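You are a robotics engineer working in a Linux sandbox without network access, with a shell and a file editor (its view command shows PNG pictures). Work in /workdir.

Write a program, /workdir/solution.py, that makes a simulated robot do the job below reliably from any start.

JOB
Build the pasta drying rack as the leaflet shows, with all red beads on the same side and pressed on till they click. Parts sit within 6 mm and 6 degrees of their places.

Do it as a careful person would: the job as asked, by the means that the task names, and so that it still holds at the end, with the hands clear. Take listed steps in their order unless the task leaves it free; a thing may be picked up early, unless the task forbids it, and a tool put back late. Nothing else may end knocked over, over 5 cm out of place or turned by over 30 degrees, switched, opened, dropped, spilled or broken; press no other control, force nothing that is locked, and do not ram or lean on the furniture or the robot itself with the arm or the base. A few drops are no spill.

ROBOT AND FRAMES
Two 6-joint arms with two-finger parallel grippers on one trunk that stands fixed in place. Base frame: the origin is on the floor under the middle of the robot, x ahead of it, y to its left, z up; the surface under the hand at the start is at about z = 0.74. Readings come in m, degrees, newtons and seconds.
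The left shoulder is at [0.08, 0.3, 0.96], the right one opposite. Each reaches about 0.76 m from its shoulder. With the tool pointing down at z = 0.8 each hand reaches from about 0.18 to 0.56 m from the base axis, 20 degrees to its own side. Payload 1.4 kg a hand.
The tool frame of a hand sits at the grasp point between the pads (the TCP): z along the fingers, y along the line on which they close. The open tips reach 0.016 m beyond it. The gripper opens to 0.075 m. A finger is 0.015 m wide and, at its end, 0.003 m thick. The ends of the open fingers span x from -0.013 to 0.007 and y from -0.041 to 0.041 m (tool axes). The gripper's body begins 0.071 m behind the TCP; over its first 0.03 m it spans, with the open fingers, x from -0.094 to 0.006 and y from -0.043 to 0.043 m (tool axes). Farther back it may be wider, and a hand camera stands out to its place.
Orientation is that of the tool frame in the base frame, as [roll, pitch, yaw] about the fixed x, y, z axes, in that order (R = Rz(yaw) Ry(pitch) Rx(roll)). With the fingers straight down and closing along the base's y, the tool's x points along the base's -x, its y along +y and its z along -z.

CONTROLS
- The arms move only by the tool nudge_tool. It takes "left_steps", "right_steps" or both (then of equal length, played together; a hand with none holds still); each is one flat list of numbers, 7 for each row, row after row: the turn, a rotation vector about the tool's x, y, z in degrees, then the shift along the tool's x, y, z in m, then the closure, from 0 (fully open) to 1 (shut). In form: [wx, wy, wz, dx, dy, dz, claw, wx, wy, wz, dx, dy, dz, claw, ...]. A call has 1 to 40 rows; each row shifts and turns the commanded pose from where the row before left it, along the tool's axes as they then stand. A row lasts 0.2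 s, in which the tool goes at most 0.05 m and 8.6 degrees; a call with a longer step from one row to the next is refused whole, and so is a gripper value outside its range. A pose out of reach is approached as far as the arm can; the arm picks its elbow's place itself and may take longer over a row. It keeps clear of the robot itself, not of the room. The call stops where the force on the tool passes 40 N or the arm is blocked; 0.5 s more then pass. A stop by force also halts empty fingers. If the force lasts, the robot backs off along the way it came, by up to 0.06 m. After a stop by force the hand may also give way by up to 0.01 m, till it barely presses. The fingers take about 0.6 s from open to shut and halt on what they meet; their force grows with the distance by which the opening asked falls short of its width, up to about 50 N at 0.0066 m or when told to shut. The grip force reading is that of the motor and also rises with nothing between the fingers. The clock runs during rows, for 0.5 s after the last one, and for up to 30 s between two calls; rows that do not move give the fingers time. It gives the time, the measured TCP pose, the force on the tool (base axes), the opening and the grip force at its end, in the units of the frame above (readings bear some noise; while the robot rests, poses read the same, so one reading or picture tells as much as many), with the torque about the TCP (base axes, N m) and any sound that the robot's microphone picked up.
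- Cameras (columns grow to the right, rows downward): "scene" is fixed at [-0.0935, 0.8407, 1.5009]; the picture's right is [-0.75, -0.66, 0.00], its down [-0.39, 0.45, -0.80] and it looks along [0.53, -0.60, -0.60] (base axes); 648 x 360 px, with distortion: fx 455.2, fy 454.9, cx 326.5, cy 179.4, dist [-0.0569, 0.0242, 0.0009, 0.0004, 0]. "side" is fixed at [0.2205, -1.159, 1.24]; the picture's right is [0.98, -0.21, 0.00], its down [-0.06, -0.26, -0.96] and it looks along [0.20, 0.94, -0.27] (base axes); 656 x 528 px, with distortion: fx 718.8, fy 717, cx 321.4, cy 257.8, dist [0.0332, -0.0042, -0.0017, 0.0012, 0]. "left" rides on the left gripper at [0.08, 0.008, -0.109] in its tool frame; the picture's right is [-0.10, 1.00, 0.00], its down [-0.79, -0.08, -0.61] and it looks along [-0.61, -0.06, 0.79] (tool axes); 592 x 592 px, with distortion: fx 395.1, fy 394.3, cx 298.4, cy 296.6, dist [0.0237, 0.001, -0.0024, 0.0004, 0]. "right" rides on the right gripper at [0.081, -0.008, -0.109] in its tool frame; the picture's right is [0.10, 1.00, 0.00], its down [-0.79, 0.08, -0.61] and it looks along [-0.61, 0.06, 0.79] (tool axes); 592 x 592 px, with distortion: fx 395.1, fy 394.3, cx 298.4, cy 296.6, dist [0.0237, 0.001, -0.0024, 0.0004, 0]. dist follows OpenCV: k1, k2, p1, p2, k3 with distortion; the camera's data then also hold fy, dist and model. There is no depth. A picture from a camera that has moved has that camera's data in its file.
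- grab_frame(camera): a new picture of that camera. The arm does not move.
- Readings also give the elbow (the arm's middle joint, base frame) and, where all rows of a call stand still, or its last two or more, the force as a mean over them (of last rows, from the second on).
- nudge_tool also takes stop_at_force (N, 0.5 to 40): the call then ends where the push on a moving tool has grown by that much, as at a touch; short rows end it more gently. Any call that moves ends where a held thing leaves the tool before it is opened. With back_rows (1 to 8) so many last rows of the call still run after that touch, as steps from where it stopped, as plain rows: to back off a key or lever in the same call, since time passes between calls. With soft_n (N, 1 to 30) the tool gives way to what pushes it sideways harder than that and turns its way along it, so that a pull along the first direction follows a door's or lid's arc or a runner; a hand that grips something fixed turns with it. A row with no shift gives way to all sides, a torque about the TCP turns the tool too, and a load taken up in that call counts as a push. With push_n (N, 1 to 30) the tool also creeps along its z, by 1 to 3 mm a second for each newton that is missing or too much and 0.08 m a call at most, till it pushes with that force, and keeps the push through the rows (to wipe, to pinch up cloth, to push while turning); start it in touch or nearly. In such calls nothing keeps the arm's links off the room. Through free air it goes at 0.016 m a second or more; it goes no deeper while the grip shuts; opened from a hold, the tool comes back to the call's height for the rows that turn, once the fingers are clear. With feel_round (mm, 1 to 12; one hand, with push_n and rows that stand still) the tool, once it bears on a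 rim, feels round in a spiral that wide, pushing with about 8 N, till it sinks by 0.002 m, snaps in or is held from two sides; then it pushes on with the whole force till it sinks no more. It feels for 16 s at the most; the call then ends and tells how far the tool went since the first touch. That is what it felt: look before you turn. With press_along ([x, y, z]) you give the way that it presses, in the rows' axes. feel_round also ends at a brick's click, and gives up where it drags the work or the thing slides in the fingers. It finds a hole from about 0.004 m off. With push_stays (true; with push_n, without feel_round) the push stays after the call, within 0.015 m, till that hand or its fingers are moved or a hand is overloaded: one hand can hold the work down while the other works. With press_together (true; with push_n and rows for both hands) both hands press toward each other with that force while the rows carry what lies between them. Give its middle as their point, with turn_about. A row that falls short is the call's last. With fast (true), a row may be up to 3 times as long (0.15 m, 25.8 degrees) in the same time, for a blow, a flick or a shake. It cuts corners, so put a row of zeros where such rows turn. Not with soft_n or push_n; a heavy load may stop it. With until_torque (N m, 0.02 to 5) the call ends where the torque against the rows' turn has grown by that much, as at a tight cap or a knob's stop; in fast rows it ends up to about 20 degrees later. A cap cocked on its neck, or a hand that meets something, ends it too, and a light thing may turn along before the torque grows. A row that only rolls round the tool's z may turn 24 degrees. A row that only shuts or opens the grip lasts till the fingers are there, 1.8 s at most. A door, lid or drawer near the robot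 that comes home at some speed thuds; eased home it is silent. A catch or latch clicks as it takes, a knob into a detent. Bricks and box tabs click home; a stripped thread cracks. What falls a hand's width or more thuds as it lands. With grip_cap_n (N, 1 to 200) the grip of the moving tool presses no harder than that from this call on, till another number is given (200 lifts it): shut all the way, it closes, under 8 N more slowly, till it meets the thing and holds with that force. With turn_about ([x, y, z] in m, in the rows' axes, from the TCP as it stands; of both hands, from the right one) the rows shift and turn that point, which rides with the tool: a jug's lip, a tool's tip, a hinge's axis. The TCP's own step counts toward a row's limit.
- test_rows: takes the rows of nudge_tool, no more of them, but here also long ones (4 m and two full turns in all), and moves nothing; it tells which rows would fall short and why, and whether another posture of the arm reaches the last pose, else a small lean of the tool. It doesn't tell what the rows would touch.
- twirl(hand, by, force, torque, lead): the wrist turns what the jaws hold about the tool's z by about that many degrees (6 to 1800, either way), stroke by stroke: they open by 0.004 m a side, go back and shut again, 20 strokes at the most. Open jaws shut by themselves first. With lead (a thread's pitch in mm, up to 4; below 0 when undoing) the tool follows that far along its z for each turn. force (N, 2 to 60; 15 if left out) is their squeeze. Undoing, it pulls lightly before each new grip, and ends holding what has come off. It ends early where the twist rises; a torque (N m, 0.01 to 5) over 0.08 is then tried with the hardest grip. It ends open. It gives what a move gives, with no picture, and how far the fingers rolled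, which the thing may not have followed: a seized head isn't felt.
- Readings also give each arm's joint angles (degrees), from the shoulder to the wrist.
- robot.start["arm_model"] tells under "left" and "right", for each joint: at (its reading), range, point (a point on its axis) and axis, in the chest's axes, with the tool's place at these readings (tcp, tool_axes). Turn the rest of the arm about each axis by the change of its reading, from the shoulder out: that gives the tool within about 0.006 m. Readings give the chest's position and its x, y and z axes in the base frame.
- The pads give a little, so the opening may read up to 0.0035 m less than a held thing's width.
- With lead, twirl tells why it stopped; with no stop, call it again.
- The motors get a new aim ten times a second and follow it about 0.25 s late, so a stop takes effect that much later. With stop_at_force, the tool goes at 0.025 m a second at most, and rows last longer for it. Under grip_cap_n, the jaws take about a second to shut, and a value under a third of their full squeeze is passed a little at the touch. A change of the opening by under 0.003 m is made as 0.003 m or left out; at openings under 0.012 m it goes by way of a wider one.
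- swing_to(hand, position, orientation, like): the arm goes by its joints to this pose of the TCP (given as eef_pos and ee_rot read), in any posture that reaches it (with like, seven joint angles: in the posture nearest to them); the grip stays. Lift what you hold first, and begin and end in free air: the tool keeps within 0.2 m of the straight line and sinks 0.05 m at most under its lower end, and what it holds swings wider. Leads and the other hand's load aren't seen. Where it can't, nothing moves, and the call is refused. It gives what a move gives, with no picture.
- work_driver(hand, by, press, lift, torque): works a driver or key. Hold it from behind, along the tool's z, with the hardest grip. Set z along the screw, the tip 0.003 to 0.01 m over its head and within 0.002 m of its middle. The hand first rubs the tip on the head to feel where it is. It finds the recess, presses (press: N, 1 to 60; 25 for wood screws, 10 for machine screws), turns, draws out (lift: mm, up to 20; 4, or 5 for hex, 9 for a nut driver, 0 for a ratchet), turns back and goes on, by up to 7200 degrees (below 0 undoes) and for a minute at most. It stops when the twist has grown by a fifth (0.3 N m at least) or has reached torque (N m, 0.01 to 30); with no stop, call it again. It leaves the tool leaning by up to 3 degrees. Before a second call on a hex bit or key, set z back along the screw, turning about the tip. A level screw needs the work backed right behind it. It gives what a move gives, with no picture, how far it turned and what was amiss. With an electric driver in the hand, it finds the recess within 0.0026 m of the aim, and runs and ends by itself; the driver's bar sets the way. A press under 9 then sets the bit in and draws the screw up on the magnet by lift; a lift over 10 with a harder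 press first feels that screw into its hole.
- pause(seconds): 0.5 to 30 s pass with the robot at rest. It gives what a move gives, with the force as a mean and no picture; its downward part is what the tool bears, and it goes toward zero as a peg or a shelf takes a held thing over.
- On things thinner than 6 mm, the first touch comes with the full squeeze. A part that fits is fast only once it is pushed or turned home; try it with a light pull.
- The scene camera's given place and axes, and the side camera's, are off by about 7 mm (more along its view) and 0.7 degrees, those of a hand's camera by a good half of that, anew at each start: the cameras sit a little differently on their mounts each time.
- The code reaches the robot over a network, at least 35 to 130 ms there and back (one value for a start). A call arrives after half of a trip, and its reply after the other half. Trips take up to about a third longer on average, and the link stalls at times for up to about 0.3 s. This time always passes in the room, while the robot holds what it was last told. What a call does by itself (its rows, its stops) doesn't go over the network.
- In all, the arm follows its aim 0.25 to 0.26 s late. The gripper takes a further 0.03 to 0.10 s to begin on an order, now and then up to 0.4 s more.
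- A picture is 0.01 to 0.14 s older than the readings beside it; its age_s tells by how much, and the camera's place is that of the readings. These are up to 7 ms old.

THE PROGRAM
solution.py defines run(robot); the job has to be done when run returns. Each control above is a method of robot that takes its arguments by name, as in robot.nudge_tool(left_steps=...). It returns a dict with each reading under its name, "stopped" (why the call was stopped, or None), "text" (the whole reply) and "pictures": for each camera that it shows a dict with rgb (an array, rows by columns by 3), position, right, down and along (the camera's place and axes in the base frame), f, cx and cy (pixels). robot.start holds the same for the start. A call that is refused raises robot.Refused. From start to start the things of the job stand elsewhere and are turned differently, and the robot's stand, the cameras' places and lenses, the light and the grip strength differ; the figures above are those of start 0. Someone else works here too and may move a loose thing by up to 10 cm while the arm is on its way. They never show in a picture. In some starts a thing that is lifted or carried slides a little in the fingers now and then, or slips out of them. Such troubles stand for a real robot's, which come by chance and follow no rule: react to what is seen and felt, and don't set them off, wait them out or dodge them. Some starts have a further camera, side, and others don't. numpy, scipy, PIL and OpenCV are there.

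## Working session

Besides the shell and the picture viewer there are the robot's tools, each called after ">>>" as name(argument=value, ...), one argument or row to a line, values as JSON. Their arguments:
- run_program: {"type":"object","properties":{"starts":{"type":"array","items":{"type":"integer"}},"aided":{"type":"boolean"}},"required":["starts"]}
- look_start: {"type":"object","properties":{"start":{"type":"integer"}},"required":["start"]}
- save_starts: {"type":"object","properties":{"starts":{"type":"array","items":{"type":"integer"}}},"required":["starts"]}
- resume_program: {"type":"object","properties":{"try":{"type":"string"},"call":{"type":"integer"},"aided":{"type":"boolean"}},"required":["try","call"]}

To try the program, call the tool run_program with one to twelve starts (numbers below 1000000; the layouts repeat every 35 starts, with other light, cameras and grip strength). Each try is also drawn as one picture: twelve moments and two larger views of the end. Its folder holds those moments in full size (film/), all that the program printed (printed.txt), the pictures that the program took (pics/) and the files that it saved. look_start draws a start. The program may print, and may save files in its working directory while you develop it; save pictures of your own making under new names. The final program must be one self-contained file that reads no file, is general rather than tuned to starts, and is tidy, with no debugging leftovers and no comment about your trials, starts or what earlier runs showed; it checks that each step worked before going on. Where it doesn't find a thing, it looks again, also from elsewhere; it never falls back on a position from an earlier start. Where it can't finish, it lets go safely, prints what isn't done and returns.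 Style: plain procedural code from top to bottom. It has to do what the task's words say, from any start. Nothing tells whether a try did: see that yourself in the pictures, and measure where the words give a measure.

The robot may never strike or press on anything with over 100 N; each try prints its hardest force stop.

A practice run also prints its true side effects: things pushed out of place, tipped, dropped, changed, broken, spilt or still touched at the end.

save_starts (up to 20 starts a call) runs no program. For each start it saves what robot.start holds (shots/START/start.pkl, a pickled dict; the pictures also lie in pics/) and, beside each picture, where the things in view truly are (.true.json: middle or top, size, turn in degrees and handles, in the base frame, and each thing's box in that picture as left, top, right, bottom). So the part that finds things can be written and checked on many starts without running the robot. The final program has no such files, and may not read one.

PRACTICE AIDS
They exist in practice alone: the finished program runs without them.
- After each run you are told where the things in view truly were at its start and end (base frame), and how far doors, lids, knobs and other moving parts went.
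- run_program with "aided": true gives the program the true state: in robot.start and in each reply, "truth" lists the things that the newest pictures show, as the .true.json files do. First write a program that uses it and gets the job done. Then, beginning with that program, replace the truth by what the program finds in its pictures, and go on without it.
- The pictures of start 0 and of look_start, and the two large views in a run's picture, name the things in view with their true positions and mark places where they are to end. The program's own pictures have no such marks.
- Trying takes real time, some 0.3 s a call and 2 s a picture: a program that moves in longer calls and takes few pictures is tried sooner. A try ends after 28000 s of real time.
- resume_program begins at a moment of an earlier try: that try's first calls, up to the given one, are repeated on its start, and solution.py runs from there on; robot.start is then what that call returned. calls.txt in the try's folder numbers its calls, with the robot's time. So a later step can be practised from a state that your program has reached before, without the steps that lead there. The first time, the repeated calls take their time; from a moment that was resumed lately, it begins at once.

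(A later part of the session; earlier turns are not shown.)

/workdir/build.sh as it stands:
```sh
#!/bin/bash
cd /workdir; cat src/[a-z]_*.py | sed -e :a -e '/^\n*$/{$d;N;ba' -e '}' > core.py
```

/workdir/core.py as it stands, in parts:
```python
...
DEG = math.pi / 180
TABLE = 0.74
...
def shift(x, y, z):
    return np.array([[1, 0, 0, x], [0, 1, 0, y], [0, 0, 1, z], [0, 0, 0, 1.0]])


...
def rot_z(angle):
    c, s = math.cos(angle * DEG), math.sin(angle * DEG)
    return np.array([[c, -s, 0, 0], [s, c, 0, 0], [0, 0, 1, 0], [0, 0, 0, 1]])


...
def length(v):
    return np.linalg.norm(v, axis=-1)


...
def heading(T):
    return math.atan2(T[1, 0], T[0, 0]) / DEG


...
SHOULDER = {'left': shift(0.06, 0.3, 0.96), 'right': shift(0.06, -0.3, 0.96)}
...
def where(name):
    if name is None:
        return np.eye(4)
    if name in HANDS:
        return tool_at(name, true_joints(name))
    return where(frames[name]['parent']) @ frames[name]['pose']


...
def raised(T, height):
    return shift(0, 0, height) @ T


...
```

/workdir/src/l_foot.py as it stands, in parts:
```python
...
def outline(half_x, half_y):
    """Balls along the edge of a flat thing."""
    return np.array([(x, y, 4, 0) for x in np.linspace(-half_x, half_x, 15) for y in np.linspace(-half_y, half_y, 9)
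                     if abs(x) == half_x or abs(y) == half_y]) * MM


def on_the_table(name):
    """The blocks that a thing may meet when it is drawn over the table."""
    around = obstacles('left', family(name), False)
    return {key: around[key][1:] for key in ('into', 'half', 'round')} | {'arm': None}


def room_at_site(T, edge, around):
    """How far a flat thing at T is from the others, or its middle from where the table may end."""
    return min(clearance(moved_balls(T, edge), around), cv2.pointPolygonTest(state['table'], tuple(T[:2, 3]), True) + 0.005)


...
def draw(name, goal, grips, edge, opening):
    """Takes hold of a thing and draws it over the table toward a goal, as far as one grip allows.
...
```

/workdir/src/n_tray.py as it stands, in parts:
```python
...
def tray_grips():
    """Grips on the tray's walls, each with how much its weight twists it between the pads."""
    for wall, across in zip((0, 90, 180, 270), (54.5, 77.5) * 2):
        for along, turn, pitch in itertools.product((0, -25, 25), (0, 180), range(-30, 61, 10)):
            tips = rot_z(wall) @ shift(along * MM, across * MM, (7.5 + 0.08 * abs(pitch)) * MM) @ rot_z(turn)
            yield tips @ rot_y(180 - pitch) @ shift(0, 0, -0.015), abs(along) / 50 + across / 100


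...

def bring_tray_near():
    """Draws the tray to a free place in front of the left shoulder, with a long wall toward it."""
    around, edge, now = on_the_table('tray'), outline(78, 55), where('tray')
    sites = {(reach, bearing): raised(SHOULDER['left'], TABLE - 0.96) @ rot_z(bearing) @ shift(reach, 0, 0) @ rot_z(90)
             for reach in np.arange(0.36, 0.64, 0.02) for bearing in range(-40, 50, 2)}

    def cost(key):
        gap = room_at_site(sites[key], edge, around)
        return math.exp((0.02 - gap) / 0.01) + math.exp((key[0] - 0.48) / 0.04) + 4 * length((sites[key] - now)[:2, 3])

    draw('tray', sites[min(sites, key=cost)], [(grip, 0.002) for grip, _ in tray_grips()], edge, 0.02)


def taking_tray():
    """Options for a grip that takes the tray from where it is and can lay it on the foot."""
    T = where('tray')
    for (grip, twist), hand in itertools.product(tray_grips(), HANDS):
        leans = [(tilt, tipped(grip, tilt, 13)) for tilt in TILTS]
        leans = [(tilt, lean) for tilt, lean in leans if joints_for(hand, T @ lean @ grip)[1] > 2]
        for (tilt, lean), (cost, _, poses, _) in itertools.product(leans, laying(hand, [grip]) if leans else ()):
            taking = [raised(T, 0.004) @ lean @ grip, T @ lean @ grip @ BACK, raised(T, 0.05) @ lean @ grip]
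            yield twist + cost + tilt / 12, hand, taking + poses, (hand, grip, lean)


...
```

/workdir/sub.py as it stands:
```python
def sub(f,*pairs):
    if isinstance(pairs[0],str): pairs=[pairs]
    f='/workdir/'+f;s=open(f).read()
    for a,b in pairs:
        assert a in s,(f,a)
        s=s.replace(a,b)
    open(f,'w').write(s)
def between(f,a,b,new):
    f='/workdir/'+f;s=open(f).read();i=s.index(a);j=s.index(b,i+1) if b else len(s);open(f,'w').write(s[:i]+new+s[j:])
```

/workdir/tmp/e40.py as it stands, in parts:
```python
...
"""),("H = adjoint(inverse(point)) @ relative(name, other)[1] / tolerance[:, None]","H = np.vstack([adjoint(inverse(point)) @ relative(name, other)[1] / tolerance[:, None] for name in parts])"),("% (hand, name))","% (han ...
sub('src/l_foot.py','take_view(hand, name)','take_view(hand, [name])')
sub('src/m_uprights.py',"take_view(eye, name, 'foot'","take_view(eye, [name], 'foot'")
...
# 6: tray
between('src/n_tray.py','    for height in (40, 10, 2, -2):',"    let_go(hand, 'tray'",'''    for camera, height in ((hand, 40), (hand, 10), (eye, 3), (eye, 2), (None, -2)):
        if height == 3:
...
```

View /workdir/tmp/m.png

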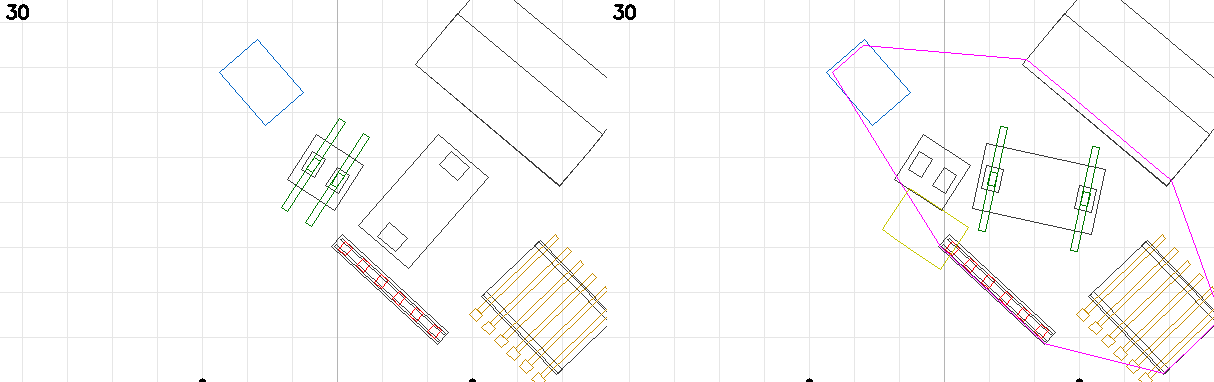

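```bash
cd /workdir; python - <<'E'
from sub import *
between('src/n_tray.py',"def bring_tray_near():","def taking_tray():",'''def bring_tray_near():
    """Draws the tray to a free place nearer the left shoulder, turned to it as it will be on the foot."""
    around, edge, now = on_the_table('tray'), outline(78, 55), where('tray')
    x, y = (where('foot') - SHOULDER['left'])[:2, 3]
    turn = rot_z(heading(where('foot')) - math.atan2(y, x) / DEG)
    sites = {(reach, bearing): raised(SHOULDER['left'], TABLE - 0.96) @ rot_z(bearing) @ shift(reach, 0, 0) @ turn
             for reach in np.arange(0.36, 0.7, 0.01) for bearing in range(-40, 50, 2)}

    def cost(key):
        gap = room_at_site(sites[key], edge, around)
        return math.exp((0.02 - gap) / 0.002) + math.exp((key[0] - 0.48) / 0.04) + 4 * length((sites[key] - now)[:2, 3])

    draw('tray', sites[min(sites, key=cost)], [(grip, 0.002) for grip, _ in tray_grips()], edge, 0.02)


''')
sub('src/l_foot.py',"True) + 0.005)","True) + 0.02)")
E
./build.sh; (timeout 550 python t4.py FUT 30 31 10 29 2>&1 | tail -20) & (timeout 550 python t4.py FUT 5 13 18 23 0 7 2>&1 | tail -20); wait
```

```text
10 (0.56 0.12 88) F1 U0 U0 T4.0/3.2/0.7/0.1[0] 20s
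29 (0.59 0.14 88) F1 U0 U0 T2.9/0.2[0] 16s
30 (0.53 -0.21 77) F3 U7 U1 T4.0/8.7/5.0/1.7/4.9/3.7[24] 20s
31 (0.63 -0.01 87) F1 U2 U0 T4.0/3.8/2.3/1.7[16] 30s
0 (0.59 0.07 83) F2 U1 U0 T1.7/0.3[0] 16s
5 (0.59 0.11 88) F2 U0 U0 T2.9/0.2[0] 20s
7 (0.60 0.10 88) F5 U1 U0 T0.9/0.3[0] 16s
13 (0.60 0.09 88) F5 U1 U0 T4.0/3.0/1.0/0.5[0] 20s
23 (0.59 0.10 88) F5 U0 U0 T1.4/0.2[0] 19s
```

```bash
cd /workdir; cat mkdev.sh; ./mkdev.sh; tail -5 solution.py; rm -rf src_044; cp -r src src_044; ls inject.py
```

```text
#!/bin/bash
# solution.py = core + logging harness in one file; $1 = body of run
cd /workdir; ./build.sh
{ echo "import os; os.environ['OMP_NUM_THREADS']='1'"; cat core.py; echo; echo "np.set_printoptions(precision=2,suppress=True,linewidth=200)"
  grep -v 'from devtools' dev.py | sed 's/core\.//g'; echo; [ -f inject.py ] && cat inject.py; echo "def run(robot): ${1:-harness(robot,whole)}"; } > solution.py
python -c "import solution"
    for i,s in enumerate(steps()):
        if first<=i<=last:
            log('STEP',i,s[1].__name__,*s[2:]);attempt(*s[1:]);checkpoint('step %d'%i)

def run(robot): harness(robot,whole)ls: cannot access 'inject.py': No such file or directory
```

>>> run_program(
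  starts=[46,52,56,60,98,64,135,67,103,121,131,124],
  aided=true,
)

```text
start 46: the program ran to its end; ended at 323 s after 149 calls; force stops 0; side effects: none; picture: runs/044_start46/film.png
truly, at the start (base frame, m): pasta rack foot middle [0.514, 0.147, 0.766], turned -86.0 degrees; flour tray middle [0.391, 0.601, 0.749], turned 174.0 degrees; rack upright middle [0.534, 0.475, 0.867], turned -84.0 degrees; rack upright middle [0.541, 0.412, 0.867], turned -84.0 degrees; drying rod middle [0.525, -0.081, 0.763], turned -95.0 degrees; drying rod middle [0.522, -0.121, 0.763], turned -95.0 degrees; drying rod middle [0.518, -0.161, 0.763], turned -95.0 degrees; drying rod middle [0.514, -0.201, 0.763], turned -95.0 degrees; drying rod middle [0.511, -0.24, 0.763], turned -95.0 degrees; drying rod middle [0.507, -0.28, 0.763], turned -95.0 degrees; end bead middle [0.352, 0.341, 0.757], turned -174.0 degrees; end bead middle [0.358, 0.287, 0.757], turned -174.0 degrees; end bead middle [0.365, 0.233, 0.757], turned -174.0 degrees; end bead middle [0.371, 0.18, 0.757], turned -174.0 degrees; end bead middle [0.377, 0.126, 0.757], turned -174.0 degrees; end bead middle [0.385, 0.073, 0.757], turned 7.0 degrees
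truly, at the end (base frame, m): pasta rack foot middle [0.554, 0.146, 0.766], turned -90.0 degrees; flour tray middle [0.391, 0.601, 0.749], turned 174.0 degrees; rack upright middle [0.554, 0.251, 0.873], turned -90.0 degrees; rack upright middle [0.555, 0.041, 0.873], turned -90.0 degrees; drying rod middle [0.525, -0.081, 0.763], turned -95.0 degrees; drying rod middle [0.522, -0.121, 0.763], turned -95.0 degrees; drying rod middle [0.518, -0.161, 0.763], turned -95.0 degrees; drying rod middle [0.514, -0.201, 0.763], turned -95.0 degrees; drying rod middle [0.511, -0.24, 0.763], turned -95.0 degrees; drying rod middle [0.507, -0.28, 0.763], turned -95.0 degrees; end bead middle [0.352, 0.341, 0.757], turned -174.0 degrees; end bead middle [0.358, 0.287, 0.757], turned -174.0 degrees; end bead middle [0.365, 0.233, 0.757], turned -174.0 degrees; end bead middle [0.371, 0.18, 0.757], turned -174.0 degrees; end bead middle [0.377, 0.126, 0.757], turned -174.0 degrees; end bead middle [0.385, 0.073, 0.757], turned 7.0 degrees

start 52: the program ran to its end; ended at 2096 s after 918 calls; force stops 0; side effects: none; picture: runs/044_start52/film.png
truly, at the start (base frame, m): pasta rack foot middle [0.515, -0.069, 0.766], turned -85.0 degrees; flour tray middle [0.463, 0.421, 0.749], turned 55.0 degrees; rack upright middle [0.57, 0.214, 0.867], turned -101.0 degrees; rack upright middle [0.558, 0.152, 0.867], turned -101.0 degrees; drying rod middle [0.549, -0.288, 0.763], turned -89.0 degrees; drying rod middle [0.55, -0.328, 0.763], turned -89.0 degrees; drying rod middle [0.55, -0.368, 0.763], turned -89.0 degrees; drying rod middle [0.551, -0.408, 0.763], turned -89.0 degrees; drying rod middle [0.552, -0.448, 0.763], turned -89.0 degrees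; drying rod middle [0.553, -0.488, 0.763], turned -89.0 degrees; end bead middle [0.376, 0.145, 0.757], turned 169.0 degrees; end bead middle [0.367, 0.092, 0.757], turned 169.0 degrees; end bead middle [0.357, 0.039, 0.757], turned 169.0 degrees; end bead middle [0.347, -0.014, 0.757], turned 169.0 degrees; end bead middle [0.338, -0.067, 0.757], turned 169.0 degrees; end bead middle [0.329, -0.12, 0.757], turned -10.0 degrees
truly, at the end (base frame, m): pasta rack foot middle [0.529, -0.055, 0.766], turned -98.0 degrees; flour tray middle [0.527, -0.054, 0.767], turned -98.0 degrees; rack upright middle [0.543, 0.048, 0.873], turned -98.0 degrees; rack upright middle [0.514, -0.159, 0.873], turned -99.0 degrees; drying rod middle [0.627, -0.075, 0.972], turned -8.0 degrees; drying rod middle [0.587, -0.068, 0.972], turned -8.0 degrees; drying rod middle [0.547, -0.063, 0.972], turned -8.0 degrees; drying rod middle [0.508, -0.058, 0.972], turned -8.0 degrees; drying rod middle [0.468, -0.049, 0.972], turned -8.0 degrees; drying rod middle [0.429, -0.043, 0.972], turned -8.0 degrees; end bead middle [0.605, 0.059, 0.972], turned 172.0 degrees; end bead middle [0.646, 0.052, 0.972], turned 172.0 degrees; end bead middle [0.565, 0.064, 0.972], turned 172.0 degrees; end bead middle [0.448, 0.084, 0.972], turned 171.0 degrees; end bead middle [0.486, 0.078, 0.972], turned 172.0 degrees; end bead middle [0.527, 0.07, 0.972], turned 172.0 degrees

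start 56: the program ran to its end; ended at 2158 s after 882 calls; force stops 0; side effects: none; picture: runs/044_start56/film.png
truly, at the start (base frame, m): pasta rack foot middle [0.506, -0.007, 0.766], turned -93.0 degrees; flour tray middle [0.399, 0.435, 0.749], turned -95.0 degrees; rack upright middle [0.555, 0.282, 0.867], turned -93.0 degrees; rack upright middle [0.552, 0.218, 0.867], turned -93.0 degrees; drying rod middle [0.545, -0.251, 0.763], turned -111.0 degrees; drying rod middle [0.53, -0.288, 0.763], turned -111.0 degrees; drying rod middle [0.516, -0.326, 0.763], turned -111.0 degrees; drying rod middle [0.502, -0.363, 0.763], turned -111.0 degrees; drying rod middle [0.488, -0.401, 0.763], turned -111.0 degrees; drying rod middle [0.473, -0.438, 0.763], turned -111.0 degrees; end bead middle [0.311, 0.099, 0.757], turned -174.0 degrees; end bead middle [0.317, 0.045, 0.757], turned -174.0 degrees; end bead middle [0.322, -0.008, 0.757], turned -174.0 degrees; end bead middle [0.328, -0.062, 0.757], turned -174.0 degrees; end bead middle [0.334, -0.116, 0.757], turned -174.0 degrees; end bead middle [0.341, -0.169, 0.757], turned 7.0 degrees
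truly, at the end (base frame, m): pasta rack foot middle [0.537, 0.007, 0.766], turned -92.0 degrees; flour tray middle [0.537, 0.008, 0.767], turned 89.0 degrees; rack upright middle [0.54, 0.112, 0.873], turned -92.0 degrees; rack upright middle [0.534, -0.097, 0.873], turned -92.0 degrees; drying rod middle [0.598, 0.0, 0.972], turned -2.0 degrees; drying rod middle [0.637, 0.0, 0.972], turned -2.0 degrees; drying rod middle [0.558, 0.002, 0.972], turned -2.0 degrees; drying rod middle [0.517, 0.004, 0.972], turned -1.0 degrees; drying rod middle [0.477, 0.006, 0.972], turned -1.0 degrees; drying rod middle [0.436, 0.006, 0.972], turned -2.0 degrees; end bead middle [0.641, 0.129, 0.972], turned 178.0 degrees; end bead middle [0.601, 0.129, 0.972], turned 178.0 degrees; end bead middle [0.561, 0.13, 0.972], turned 178.0 degrees; end bead middle [0.52, 0.132, 0.972], turned 179.0 degrees; end bead middle [0.48, 0.134, 0.972], turned 179.0 degrees; end bead middle [0.44, 0.135, 0.972], turned 178.0 degrees

start 60: the program ran to its end; ended at 2306 s after 963 calls; force stops 0; side effects: none; picture: runs/044_start60/film.png
truly, at the start (base frame, m): pasta rack foot middle [0.51, 0.058, 0.766], turned -80.0 degrees; flour tray middle [0.376, 0.552, 0.749], turned -127.0 degrees; rack upright middle [0.423, 0.324, 0.867], turned -93.0 degrees; rack upright middle [0.422, 0.259, 0.867], turned -91.0 degrees; drying rod middle [0.439, -0.195, 0.763], turned -94.0 degrees; drying rod middle [0.437, -0.235, 0.763], turned -94.0 degrees; drying rod middle [0.434, -0.275, 0.763], turned -94.0 degrees; drying rod middle [0.432, -0.315, 0.763], turned -94.0 degrees; drying rod middle [0.429, -0.354, 0.763], turned -94.0 degrees; drying rod middle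 [0.427, -0.394, 0.763], turned -94.0 degrees; end bead middle [0.347, 0.177, 0.757], turned 173.0 degrees; end bead middle [0.341, 0.123, 0.757], turned 173.0 degrees; end bead middle [0.335, 0.07, 0.757], turned 173.0 degrees; end bead middle [0.328, 0.016, 0.757], turned 173.0 degrees; end bead middle [0.322, -0.038, 0.757], turned 173.0 degrees; end bead middle [0.317, -0.092, 0.757], turned -6.0 degrees
truly, at the end (base frame, m): pasta rack foot middle [0.535, 0.047, 0.766], turned -93.0 degrees; flour tray middle [0.536, 0.047, 0.767], turned 87.0 degrees; rack upright middle [0.541, 0.151, 0.873], turned -92.0 degrees; rack upright middle [0.529, -0.057, 0.873], turned -94.0 degrees; drying rod middle [0.635, 0.039, 0.972], turned -3.0 degrees; drying rod middle [0.595, 0.04, 0.972], turned -3.0 degrees; drying rod middle [0.555, 0.044, 0.972], turned -3.0 degrees; drying rod middle [0.515, 0.046, 0.972], turned -3.0 degrees; drying rod middle [0.475, 0.048, 0.972], turned -3.0 degrees; drying rod middle [0.435, 0.051, 0.972], turned -3.0 degrees; end bead middle [0.443, 0.18, 0.972], turned 177.0 degrees; end bead middle [0.522, 0.174, 0.972], turned 177.0 degrees; end bead middle [0.602, 0.169, 0.972], turned 177.0 degrees; end bead middle [0.562, 0.172, 0.972], turned 177.0 degrees; end bead middle [0.482, 0.176, 0.972], turned 177.0 degrees; socket block middle [0.423, 0.291, 0.758], turned -91.0 degrees

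start 98: the program ran to its end; ended at 2237 s after 992 calls; force stops 0; side effects: none; picture: runs/044_start98/film.png
truly, at the start (base frame, m): pasta rack foot middle [0.526, 0.094, 0.766], turned 110.0 degrees; flour tray middle [0.428, 0.504, 0.749], turned -158.0 degrees; rack upright middle [0.529, 0.364, 0.867], turned -93.0 degrees; rack upright middle [0.527, 0.3, 0.867], turned -92.0 degrees; drying rod middle [0.418, -0.123, 0.763], turned -80.0 degrees; drying rod middle [0.425, -0.162, 0.763], turned -80.0 degrees; drying rod middle [0.433, -0.201, 0.763], turned -80.0 degrees; drying rod middle [0.44, -0.241, 0.763], turned -80.0 degrees; drying rod middle [0.447, -0.28, 0.763], turned -80.0 degrees; drying rod middle [0.454, -0.319, 0.763], turned -80.0 degrees; end bead middle [0.354, 0.319, 0.757], turned 172.0 degrees; end bead middle [0.347, 0.265, 0.757], turned 172.0 degrees; end bead middle [0.339, 0.212, 0.757], turned 172.0 degrees; end bead middle [0.332, 0.158, 0.757], turned 172.0 degrees; end bead middle [0.324, 0.105, 0.757], turned 172.0 degrees; end bead middle [0.318, 0.051, 0.757], turned -7.0 degrees
truly, at the end (base frame, m): pasta rack foot middle [0.538, 0.106, 0.766], turned 92.0 degrees; flour tray middle [0.539, 0.107, 0.767], turned 92.0 degrees; rack upright middle [0.542, 0.003, 0.873], turned -88.0 degrees; rack upright middle [0.534, 0.208, 0.873], turned -88.0 degrees; drying rod middle [0.638, 0.104, 0.972], turned 2.0 degrees; drying rod middle [0.438, 0.103, 0.972], turned 2.0 degrees; drying rod middle [0.478, 0.105, 0.972], turned 2.0 degrees; drying rod middle [0.558, 0.1, 0.972], turned 2.0 degrees; drying rod middle [0.519, 0.099, 0.972], turned 2.0 degrees; drying rod middle [0.598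, 0.103, 0.972], turned 2.0 degrees; end bead middle [0.474, 0.233, 0.973], turned -178.0 degrees; end bead middle [0.554, 0.228, 0.973], turned -178.0 degrees; end bead middle [0.633, 0.232, 0.973], turned -178.0 degrees; end bead middle [0.434, 0.232, 0.972], turned -178.0 degrees; end bead middle [0.514, 0.227, 0.973], turned -178.0 degrees; end bead middle [0.593, 0.231, 0.973], turned -178.0 degrees

start 64: the program ran to its end; ended at 2107 s after 937 calls; force stops 0; side effects: none; picture: runs/044_start64/film.png
truly, at the start (base frame, m): pasta rack foot middle [0.565, 0.137, 0.766], turned -92.0 degrees; flour tray middle [0.621, 0.613, 0.749], turned 117.0 degrees; rack upright middle [0.607, 0.412, 0.867], turned -75.0 degrees; rack upright middle [0.623, 0.35, 0.867], turned -75.0 degrees; drying rod middle [0.512, -0.049, 0.763], turned -97.0 degrees; drying rod middle [0.508, -0.089, 0.763], turned -97.0 degrees; drying rod middle [0.503, -0.129, 0.763], turned -97.0 degrees; drying rod middle [0.498, -0.168, 0.763], turned -97.0 degrees; drying rod middle [0.494, -0.208, 0.763], turned -97.0 degrees; drying rod middle [0.489, -0.248, 0.763], turned -97.0 degrees; end bead middle [0.41, 0.385, 0.757], turned 172.0 degrees; end bead middle [0.403, 0.331, 0.757], turned 172.0 degrees; end bead middle [0.397, 0.277, 0.757], turned 172.0 degrees; end bead middle [0.39, 0.224, 0.757], turned 172.0 degrees; end bead middle [0.383, 0.17, 0.757], turned 172.0 degrees; end bead middle [0.377, 0.117, 0.757], turned -7.0 degrees
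truly, at the end (base frame, m): pasta rack foot middle [0.583, 0.13, 0.766], turned -91.0 degrees; flour tray middle [0.582, 0.132, 0.767], turned 89.0 degrees; rack upright middle [0.58, 0.025, 0.873], turned -93.0 degrees; rack upright middle [0.585, 0.232, 0.873], turned -91.0 degrees; drying rod middle [0.682, 0.121, 0.972], turned -2.0 degrees; drying rod middle [0.642, 0.122, 0.972], turned -2.0 degrees; drying rod middle [0.603, 0.125, 0.972], turned -2.0 degrees; drying rod middle [0.563, 0.126, 0.972], turned -2.0 degrees; drying rod middle [0.523, 0.13, 0.972], turned -2.0 degrees; drying rod middle [0.483, 0.132, 0.972], turned -2.0 degrees; end bead middle [0.486, 0.26, 0.973], turned 178.0 degrees; end bead middle [0.526, 0.258, 0.973], turned 179.0 degrees; end bead middle [0.646, 0.25, 0.973], turned 178.0 degrees; end bead middle [0.566, 0.255, 0.973], turned 179.0 degrees; end bead middle [0.606, 0.253, 0.973], turned 179.0 degrees; end bead middle [0.685, 0.249, 0.973], turned 179.0 degrees

start 135: the program ran to its end; ended at 409 s after 225 calls; force stops 0; side effects: none; picture: runs/044_start135/film.png
truly, at the start (base frame, m): pasta rack foot middle [0.502, -0.191, 0.766], turned -41.0 degrees; flour tray middle [0.767, 0.169, 0.749], turned 41.0 degrees; rack upright middle [0.584, 0.053, 0.867], turned -123.0 degrees; rack upright middle [0.549, 0.0, 0.867], turned -123.0 degrees; drying rod middle [0.334, -0.395, 0.763], turned -136.0 degrees; drying rod middle [0.305, -0.423, 0.763], turned -136.0 degrees; drying rod middle [0.276, -0.45, 0.763], turned -136.0 degrees; drying rod middle [0.247, -0.478, 0.763], turned -136.0 degrees; drying rod middle [0.218, -0.505, 0.763], turned -136.0 degrees; drying rod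 middle [0.189, -0.533, 0.763], turned -136.0 degrees; end bead middle [0.398, -0.018, 0.757], turned 137.0 degrees; end bead middle [0.361, -0.057, 0.757], turned 137.0 degrees; end bead middle [0.324, -0.097, 0.757], turned 137.0 degrees; end bead middle [0.287, -0.136, 0.757], turned 137.0 degrees; end bead middle [0.251, -0.176, 0.757], turned 137.0 degrees; end bead middle [0.215, -0.216, 0.757], turned -42.0 degrees
truly, at the end (base frame, m): pasta rack foot middle [0.519, -0.205, 0.766], turned -99.0 degrees; flour tray middle [0.787, 0.164, 0.749], turned 49.0 degrees; rack upright middle [0.536, -0.101, 0.873], turned -99.0 degrees; rack upright middle [0.503, -0.308, 0.873], turned -99.0 degrees; drying rod middle [0.334, -0.395, 0.763], turned -136.0 degrees; drying rod middle [0.305, -0.423, 0.763], turned -136.0 degrees; drying rod middle [0.276, -0.45, 0.763], turned -136.0 degrees; drying rod middle [0.247, -0.478, 0.763], turned -136.0 degrees; drying rod middle [0.218, -0.505, 0.763], turned -136.0 degrees; drying rod middle [0.189, -0.533, 0.763], turned -136.0 degrees; end bead middle [0.398, -0.018, 0.757], turned 137.0 degrees; end bead middle [0.361, -0.057, 0.757], turned 137.0 degrees; end bead middle [0.324, -0.097, 0.757], turned 137.0 degrees; end bead middle [0.287, -0.136, 0.757], turned 137.0 degrees; end bead middle [0.251, -0.176, 0.757], turned 137.0 degrees; end bead middle [0.215, -0.216, 0.757], turned -42.0 degrees

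start 67: the program ran to its end; ended at 2206 s after 906 calls; force stops 0; side effects: none; picture: runs/044_start67/film.png
truly, at the start (base frame, m): pasta rack foot middle [0.508, 0.037, 0.766], turned 99.0 degrees; flour tray middle [0.639, 0.446, 0.749], turned 179.0 degrees; rack upright middle [0.541, 0.304, 0.867], turned -84.0 degrees; rack upright middle [0.548, 0.24, 0.867], turned -84.0 degrees; drying rod middle [0.5, -0.167, 0.763], turned -104.0 degrees; drying rod middle [0.49, -0.206, 0.763], turned -104.0 degrees; drying rod middle [0.48, -0.245, 0.763], turned -104.0 degrees; drying rod middle [0.471, -0.284, 0.763], turned -104.0 degrees; drying rod middle [0.461, -0.322, 0.763], turned -104.0 degrees; drying rod middle [0.451, -0.361, 0.763], turned -104.0 degrees; end bead middle [0.312, 0.184, 0.757], turned -168.0 degrees; end bead middle [0.324, 0.131, 0.757], turned -168.0 degrees; end bead middle [0.336, 0.079, 0.757], turned -168.0 degrees; end bead middle [0.347, 0.026, 0.757], turned -168.0 degrees; end bead middle [0.359, -0.027, 0.757], turned -168.0 degrees; end bead middle [0.372, -0.079, 0.757], turned 13.0 degrees
truly, at the end (base frame, m): pasta rack foot middle [0.555, 0.049, 0.766], turned 93.0 degrees; flour tray middle [0.557, 0.049, 0.767], turned 93.0 degrees; rack upright middle [0.549, 0.154, 0.873], turned -87.0 degrees; rack upright middle [0.561, -0.055, 0.873], turned -88.0 degrees; drying rod middle [0.655, 0.05, 0.972], turned 3.0 degrees; drying rod middle [0.616, 0.048, 0.972], turned 3.0 degrees; drying rod middle [0.576, 0.045, 0.972], turned 3.0 degrees; drying rod middle [0.536, 0.045, 0.972], turned 3.0 degrees; drying rod middle [0.496, 0.044, 0.972], turned 3.0 degrees; drying rod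 middle [0.455, 0.042, 0.972], turned 3.0 degrees; end bead middle [0.649, 0.178, 0.972], turned -177.0 degrees; end bead middle [0.609, 0.176, 0.972], turned -177.0 degrees; end bead middle [0.569, 0.173, 0.972], turned -177.0 degrees; end bead middle [0.529, 0.173, 0.972], turned -177.0 degrees; end bead middle [0.488, 0.172, 0.972], turned -177.0 degrees; end bead middle [0.448, 0.171, 0.972], turned -177.0 degrees

start 103: the program ran to its end; ended at 1926 s after 840 calls; force stops 0; side effects: none; picture: runs/044_start103/film.png
truly, at the start (base frame, m): pasta rack foot middle [0.499, 0.057, 0.766], turned -97.0 degrees; flour tray middle [0.507, 0.49, 0.749], turned -3.0 degrees; rack upright middle [0.558, 0.326, 0.867], turned -84.0 degrees; rack upright middle [0.565, 0.263, 0.867], turned -84.0 degrees; drying rod middle [0.493, -0.184, 0.763], turned -82.0 degrees; drying rod middle [0.499, -0.223, 0.763], turned -82.0 degrees; drying rod middle [0.504, -0.263, 0.763], turned -82.0 degrees; drying rod middle [0.51, -0.302, 0.763], turned -82.0 degrees; drying rod middle [0.516, -0.342, 0.763], turned -82.0 degrees; drying rod middle [0.521, -0.382, 0.763], turned -82.0 degrees; end bead middle [0.368, 0.307, 0.757], turned 175.0 degrees; end bead middle [0.363, 0.253, 0.757], turned 175.0 degrees; end bead middle [0.359, 0.199, 0.757], turned 175.0 degrees; end bead middle [0.354, 0.145, 0.757], turned 175.0 degrees; end bead middle [0.35, 0.091, 0.757], turned 175.0 degrees; end bead middle [0.347, 0.037, 0.757], turned -4.0 degrees
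truly, at the end (base frame, m): pasta rack foot middle [0.531, 0.055, 0.766], turned -93.0 degrees; flour tray middle [0.531, 0.056, 0.767], turned -93.0 degrees; rack upright middle [0.536, 0.16, 0.873], turned -92.0 degrees; rack upright middle [0.526, -0.048, 0.873], turned -93.0 degrees; drying rod middle [0.631, 0.049, 0.972], turned -3.0 degrees; drying rod middle [0.591, 0.049, 0.972], turned -3.0 degrees; drying rod middle [0.551, 0.052, 0.972], turned -3.0 degrees; drying rod middle [0.511, 0.056, 0.972], turned -3.0 degrees; drying rod middle [0.471, 0.058, 0.972], turned -3.0 degrees; drying rod middle [0.431, 0.058, 0.972], turned -3.0 degrees; end bead middle [0.517, 0.184, 0.972], turned 177.0 degrees; end bead middle [0.597, 0.178, 0.972], turned 177.0 degrees; end bead middle [0.637, 0.177, 0.972], turned 177.0 degrees; end bead middle [0.477, 0.187, 0.972], turned 177.0 degrees; end bead middle [0.437, 0.187, 0.972], turned 177.0 degrees; end bead middle [0.557, 0.18, 0.972], turned 177.0 degrees

start 121: the program ran to its end; ended at 2132 s after 898 calls; force stops 0; side effects: none; picture: runs/044_start121/film.png
truly, at the start (base frame, m): pasta rack foot middle [0.596, -0.061, 0.766], turned -44.0 degrees; flour tray middle [0.51, 0.438, 0.749], turned 158.0 degrees; rack upright middle [0.533, 0.254, 0.867], turned -102.0 degrees; rack upright middle [0.52, 0.192, 0.867], turned -102.0 degrees; drying rod middle [0.548, -0.271, 0.763], turned -85.0 degrees; drying rod middle [0.552, -0.311, 0.763], turned -85.0 degrees; drying rod middle [0.555, -0.351, 0.763], turned -85.0 degrees; drying rod middle [0.558, -0.391, 0.763], turned -85.0 degrees; drying rod middle [0.562, -0.431, 0.763], turned -85.0 degrees; drying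 rod middle [0.565, -0.471, 0.763], turned -85.0 degrees; end bead middle [0.39, 0.084, 0.757], turned -179.0 degrees; end bead middle [0.391, 0.03, 0.757], turned -179.0 degrees; end bead middle [0.393, -0.024, 0.757], turned -179.0 degrees; end bead middle [0.394, -0.078, 0.757], turned -179.0 degrees; end bead middle [0.396, -0.132, 0.757], turned -179.0 degrees; end bead middle [0.398, -0.186, 0.757], turned 2.0 degrees
truly, at the end (base frame, m): pasta rack foot middle [0.586, -0.026, 0.766], turned -93.0 degrees; flour tray middle [0.585, -0.025, 0.767], turned 87.0 degrees; rack upright middle [0.591, 0.079, 0.873], turned -93.0 degrees; rack upright middle [0.581, -0.131, 0.873], turned -93.0 degrees; drying rod middle [0.685, -0.035, 0.972], turned -3.0 degrees; drying rod middle [0.646, -0.033, 0.972], turned -3.0 degrees; drying rod middle [0.606, -0.031, 0.972], turned -3.0 degrees; drying rod middle [0.565, -0.028, 0.972], turned -3.0 degrees; drying rod middle [0.526, -0.026, 0.972], turned -2.0 degrees; drying rod middle [0.485, -0.023, 0.972], turned -3.0 degrees; end bead middle [0.692, 0.093, 0.972], turned 177.0 degrees; end bead middle [0.652, 0.096, 0.972], turned 177.0 degrees; end bead middle [0.612, 0.097, 0.972], turned 177.0 degrees; end bead middle [0.571, 0.1, 0.972], turned 177.0 degrees; end bead middle [0.531, 0.102, 0.972], turned 177.0 degrees; end bead middle [0.491, 0.105, 0.972], turned 177.0 degrees

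start 131: the program ran to its end; ended at 345 s after 151 calls; force stops 0; side effects: none; picture: runs/044_start131/film.png
truly, at the start (base frame, m): pasta rack foot middle [0.535, 0.07, 0.766], turned -99.0 degrees; flour tray middle [0.455, 0.516, 0.749], turned 112.0 degrees; rack upright middle [0.558, 0.335, 0.867], turned -99.0 degrees; rack upright middle [0.548, 0.272, 0.867], turned -99.0 degrees; drying rod middle [0.528, -0.192, 0.763], turned -71.0 degrees; drying rod middle [0.542, -0.23, 0.763], turned -71.0 degrees; drying rod middle [0.555, -0.268, 0.763], turned -71.0 degrees; drying rod middle [0.568, -0.306, 0.763], turned -71.0 degrees; drying rod middle [0.581, -0.343, 0.763], turned -71.0 degrees; drying rod middle [0.594, -0.381, 0.763], turned -71.0 degrees; end bead middle [0.354, 0.197, 0.757], turned -179.0 degrees; end bead middle [0.355, 0.143, 0.757], turned -179.0 degrees; end bead middle [0.357, 0.089, 0.757], turned -179.0 degrees; end bead middle [0.358, 0.035, 0.757], turned -179.0 degrees; end bead middle [0.359, -0.019, 0.757], turned -179.0 degrees; end bead middle [0.362, -0.073, 0.757], turned 2.0 degrees
truly, at the end (base frame, m): pasta rack foot middle [0.555, 0.062, 0.766], turned -93.0 degrees; flour tray middle [0.357, 0.522, 0.749], turned 113.0 degrees; rack upright middle [0.55, -0.043, 0.873], turned -92.0 degrees; rack upright middle [0.559, 0.167, 0.873], turned -93.0 degrees; drying rod middle [0.528, -0.192, 0.763], turned -71.0 degrees; drying rod middle [0.542, -0.23, 0.763], turned -71.0 degrees; drying rod middle [0.555, -0.268, 0.763], turned -71.0 degrees; drying rod middle [0.568, -0.306, 0.763], turned -71.0 degrees; drying rod middle [0.581, -0.343, 0.763], turned -71.0 degrees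; drying rod middle [0.594, -0.381, 0.763], turned -71.0 degrees; end bead middle [0.354, 0.197, 0.757], turned -179.0 degrees; end bead middle [0.355, 0.143, 0.757], turned -179.0 degrees; end bead middle [0.357, 0.089, 0.757], turned -179.0 degrees; end bead middle [0.358, 0.035, 0.757], turned -179.0 degrees; end bead middle [0.359, -0.019, 0.757], turned -179.0 degrees; end bead middle [0.362, -0.073, 0.757], turned 2.0 degrees

start 124: the program ran to its end; ended at 2037 s after 921 calls; force stops 0; side effects: none; picture: runs/044_start124/film.png
truly, at the start (base frame, m): pasta rack foot middle [0.587, -0.001, 0.766], turned 173.0 degrees; flour tray middle [0.521, 0.509, 0.749], turned 87.0 degrees; rack upright middle [0.573, 0.36, 0.867], turned -89.0 degrees; rack upright middle [0.574, 0.296, 0.867], turned -89.0 degrees; drying rod middle [0.573, -0.199, 0.763], turned -79.0 degrees; drying rod middle [0.58, -0.239, 0.763], turned -79.0 degrees; drying rod middle [0.587, -0.278, 0.763], turned -79.0 degrees; drying rod middle [0.595, -0.317, 0.763], turned -79.0 degrees; drying rod middle [0.602, -0.357, 0.763], turned -79.0 degrees; drying rod middle [0.61, -0.396, 0.763], turned -79.0 degrees; end bead middle [0.37, 0.202, 0.757], turned 176.0 degrees; end bead middle [0.367, 0.148, 0.757], turned 176.0 degrees; end bead middle [0.364, 0.094, 0.757], turned 176.0 degrees; end bead middle [0.361, 0.041, 0.757], turned 176.0 degrees; end bead middle [0.358, -0.013, 0.757], turned 176.0 degrees; end bead middle [0.357, -0.067, 0.757], turned -3.0 degrees
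truly, at the end (base frame, m): pasta rack foot middle [0.59, 0.023, 0.766], turned -101.0 degrees; flour tray middle [0.589, 0.023, 0.767], turned 79.0 degrees; rack upright middle [0.611, 0.126, 0.873], turned -101.0 degrees; rack upright middle [0.57, -0.08, 0.873], turned -101.0 degrees; drying rod middle [0.688, -0.002, 0.972], turned -11.0 degrees; drying rod middle [0.649, 0.009, 0.972], turned -11.0 degrees; drying rod middle [0.609, 0.014, 0.972], turned -11.0 degrees; drying rod middle [0.57, 0.024, 0.972], turned -11.0 degrees; drying rod middle [0.531, 0.032, 0.972], turned -11.0 degrees; drying rod middle [0.492, 0.039, 0.972], turned -11.0 degrees; end bead middle [0.634, 0.14, 0.972], turned 169.0 degrees; end bead middle [0.713, 0.124, 0.972], turned 169.0 degrees; end bead middle [0.674, 0.135, 0.972], turned 169.0 degrees; end bead middle [0.594, 0.15, 0.972], turned 169.0 degrees; end bead middle [0.555, 0.158, 0.972], turned 169.0 degrees; end bead middle [0.517, 0.165, 0.972], turned 169.0 degrees
```

```bash
cd /workdir; grep -E "TROUBLE|FAILED|DROPPED|Traceback" runs/044_*/out.txt | cut -c1-190
```

```text
runs/044_start121/out.txt:39 TROUBLE the upright 1 is not seen where it should be
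runs/044_start131/out.txt:132 TROUBLE the tray is not seen where it should be
runs/044_start131/out.txt:138 TROUBLE the tray is not seen where it should be
runs/044_start131/out.txt:140 TROUBLE the tray is not seen where it should be
runs/044_start131/out.txt:142 TROUBLE the tray is not seen where it should be
runs/044_start131/out.txt:144 TROUBLE the tray is not seen where it should be
runs/044_start131/out.txt:144 FAILED the tray is not seen where it should be ['attempt', 'attempt', 'place_tray', 'lay_tray', 'watch']
runs/044_start135/out.txt:171 TROUBLE the tray is not seen where it should be
runs/044_start135/out.txt:182 TROUBLE the tray is not seen where it should be
runs/044_start135/out.txt:193 TROUBLE the tray is not seen where it should be
runs/044_start135/out.txt:209 TROUBLE the tray is not seen where it should be
runs/044_start135/out.txt:220 TROUBLE the tray is not seen where it should be
runs/044_start135/out.txt:220 FAILED the tray is not seen where it should be ['attempt', 'attempt', 'place_tray', 'take_tray', 'bring_tray_near', 'draw', 'approach', 'watch']
runs/044_start46/out.txt:145 TROUBLE no arm can do it from there
runs/044_start46/out.txt:145 TROUBLE no arm can do it from there
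runs/044_start46/out.txt:145 TROUBLE no arm can do it from there
runs/044_start46/out.txt:145 TROUBLE no arm can do it from there
runs/044_start46/out.txt:145 TROUBLE no arm can do it from there
runs/044_start46/out.txt:145 FAILED no arm can do it from there ['attempt', 'attempt', 'place_tray', 'take_tray', 'bring_tray_near', 'draw', 'choose']
runs/044_start60/out.txt:708 TROUBLE the rod 4 is not seen where it should be
runs/044_start64/out.txt:925 TROUBLE no arm can do it from there
runs/044_start64/out.txt:927 TROUBLE the tray is not seen where it should be
```

```bash
cd /workdir; for s in 46 131 135; do echo == $s; sed -n '/STEP 4 /,$p' runs/044_start$s/out.txt | cut -c1-130 | head -70; done; echo == 64;  sed -n '/STEP 17 /,$p' runs/044_start64/out.txt | cut -c1-130 | head -30; cat v2.py
```

```text
== 46
145 STEP 4 place_tray 3.5 3.5 4 4.5
145 choose 4 128
145 choose inf 10
145 TROUBLE no arm can do it from there
145 CK trouble t=287 cpu=54
145 choose 4 128
145 choose inf 10
145 TROUBLE no arm can do it from there
145 CK trouble t=287 cpu=57
145 choose 4 128
145 choose inf 10
145 TROUBLE no arm can do it from there
145 CK trouble t=287 cpu=59
145 choose 4 128
145 choose inf 10
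145 TROUBLE no arm can do it from there
145 CK trouble t=287 cpu=61
145 choose 4 128
145 choose inf 10
145 TROUBLE no arm can do it from there
145 CK trouble t=287 cpu=63
145 FAILED no arm can do it from there ['attempt', 'attempt', 'place_tray', 'take_tray', 'bring_tray_near', 'draw', 'choose']
145 CK failed t=287 cpu=63
149 CK end t=322 cpu=64
== 131
113 STEP 4 place_tray 3.5 3.5 4 4.5
113 choose 0.8 859
116   look l tray:0.59/171 d1.3/0.2
118   wide tray 4 0.0 0.63
118   look l tray:0.62/91 d66.8/3.1
126   wide tray 1 0.0 0.6
126   look l tray:0.63/95 d16.5/2.5
130   width 0.0
132   look l tray:0.09/133 d0.0/0.0
132 TROUBLE the tray is not seen where it should be
132 CK trouble t=270 cpu=42
132 choose 0.14 4
132 tilt 0
138   look l tray:0.07/132 d0.0/0.0
138 TROUBLE the tray is not seen where it should be
138 CK trouble t=307 cpu=48
138 choose 0.14 4
138 tilt 0
140   look l tray:0.08/134 d0.0/0.0
140 TROUBLE the tray is not seen where it should be
140 CK trouble t=309 cpu=48
140 choose 0.14 4
140 tilt 0
142   look l tray:0.08/132 d0.0/0.0
142 TROUBLE the tray is not seen where it should be
142 CK trouble t=310 cpu=48
142 choose 0.14 4
142 tilt 0
144   look l tray:0.10/132 d0.0/0.0
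144 TROUBLE the tray is not seen where it should be
144 CK trouble t=312 cpu=48
144 FAILED the tray is not seen where it should be ['attempt', 'attempt', 'place_tray', 'lay_tray', 'watch']
144 CK failed t=312 cpu=48
151 CK end t=344 cpu=51
== 135
159 STEP 4 place_tray 3.5 3.5 4 4.5
159 choose 4 0
159 choose 8.47 14
164   wide tray 4 0.49 0.82
164   look l tray:0.81/129 d12.5/0.4
166   wide tray 4 0.0 0.6
166   look l tray:0.65/115 d6.3/1.5
171   look l tray:0.57/111 d0.0/0.0
171 TROUBLE the tray is not seen where it should be
171 CK trouble t=340 cpu=62
177 guess tray 0.58 [0.78 0.17 0.74]
177 choose 4 0
177 choose 9.29 12
180   wide tray 4 0.53 0.83
180   look l tray:0.82/131 d10.8/0.0
182   look l tray:0.33/117 d0.0/0.0
182 TROUBLE the tray is not seen where it should be
182 CK trouble t=352 cpu=65
188 guess tray 0.57 [0.78 0.17 0.74]
188 choose 4 0
188 choose 9.29 12
191   wide tray 4 0.57 0.82
191   look l tray:0.83/131 d10.6/0.1
193   look l tray:0.31/116 d0.0/0.0
193 TROUBLE the tray is not seen where it should be
193 CK trouble t=363 cpu=68
199 guess tray 0.57 [0.78 0.17 0.74]
199 choose 4 0
199 choose 9.29 12
202   wide tray 4 0.51 0.83
202   look l tray:0.83/130 d10.4/0.1
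204   wide tray 4 0.0 0.66
204   look l tray:0.69/116 d6.6/1.0
209   look l tray:0.63/108 d0.0/0.0
209 TROUBLE the tray is not seen where it should be
209 CK trouble t=380 cpu=71
215 guess tray 0.58 [0.79 0.16 0.74]
215 choose 4 0
215 choose 9.67 9
218   wide tray 4 0.54 0.81
218   look l tray:0.81/131 d11.1/0.3
220   look l tray:0.35/118 d0.0/0.0
220 TROUBLE the tray is not seen where it should be
220 CK trouble t=392 cpu=74
220 FAILED the tray is not seen where it should be ['attempt', 'attempt', 'place_tray', 'take_tray', 'bring_tray_near', 'draw', 'a
220 CK failed t=392 cpu=74
225 CK end t=409 cpu=74
== 64
920 STEP 17 place_tray 6
923   look l foot:0.79/431 d0.4/0.1
923   look l tray:0.00/0 d0.2/0.1
925   look r foot:0.77/666 d0.4/0.1
925   wide tray 4 0.0 0.67
925   look r tray:0.00/0 d13.5/0.6
925 tray [15.3  0.8 -1.7 -0.3 -0.1  0.7]
925 choose inf 1350
925 TROUBLE no arm can do it from there
925 CK trouble t=2066 cpu=295
926   look l foot:0.82/400 d0.1/0.0
926   wide tray 1 0.62 0.93
926   look l tray:0.00/0 d13.1/0.5
927   look r foot:0.78/667 d0.3/0.0
927   look r tray:0.00/0 d0.0/0.0
927 TROUBLE the tray is not seen where it should be
927 CK trouble t=2066 cpu=301
931 guess foot 0.76 [0.58 0.13 0.74]
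932   look l foot:0.77/409 d0.2/0.0
932   look l tray:0.00/0 d0.1/0.1
933   look r foot:0.78/694 d0.3/0.0
933   look r tray:0.00/0 d0.2/0.0
933 tray [ 2.1  0.2 -1.   0.1 -0.2  0.2]
933 CK step 17 t=2066 cpu=307
933 STEP 18 park left
935 CK step 18 t=2095 cpu=308
935 STEP 19 park right
937 CK step 19 t=2107 cpu=308
937 CK end t=2107 cpu=308
# v2.py RUN:n ... : overlays from several runs
import sys
from dev import *
if os.path.exists('tmp/m.png'): os.remove('tmp/m.png')
ims=[];S=520
for a in sys.argv[1:]:
    run,n=a.split(':');p=load_look(run.replace('.','_start'),int(n))
    im=overlay(p,s=2,gain=1.3);im=im[::-1,::-1].copy() if p['camera'][:3] in('lef','rig') else im
    f=S/max(im.shape);im=cv2.resize(im,None,fx=f,fy=f,interpolation=cv2.INTER_AREA);b=np.zeros((S,S,3),np.uint8);b[:im.shape[0],:im.shape[1]]=im[:S,:S]
    cv2.putText(b,a+p['camera'][:2],(3,18),0,.6,(255,255,255),2);ims.append(b)
c=2 if len(ims) in(2,4) else min(3,len(ims))
while len(ims)%c: ims.append(ims[0]*0)
cv2.imwrite('tmp/m.png',np.vstack([np.hstack(ims[i:i+c]) for i in range(0,len(ims),c)]))
```

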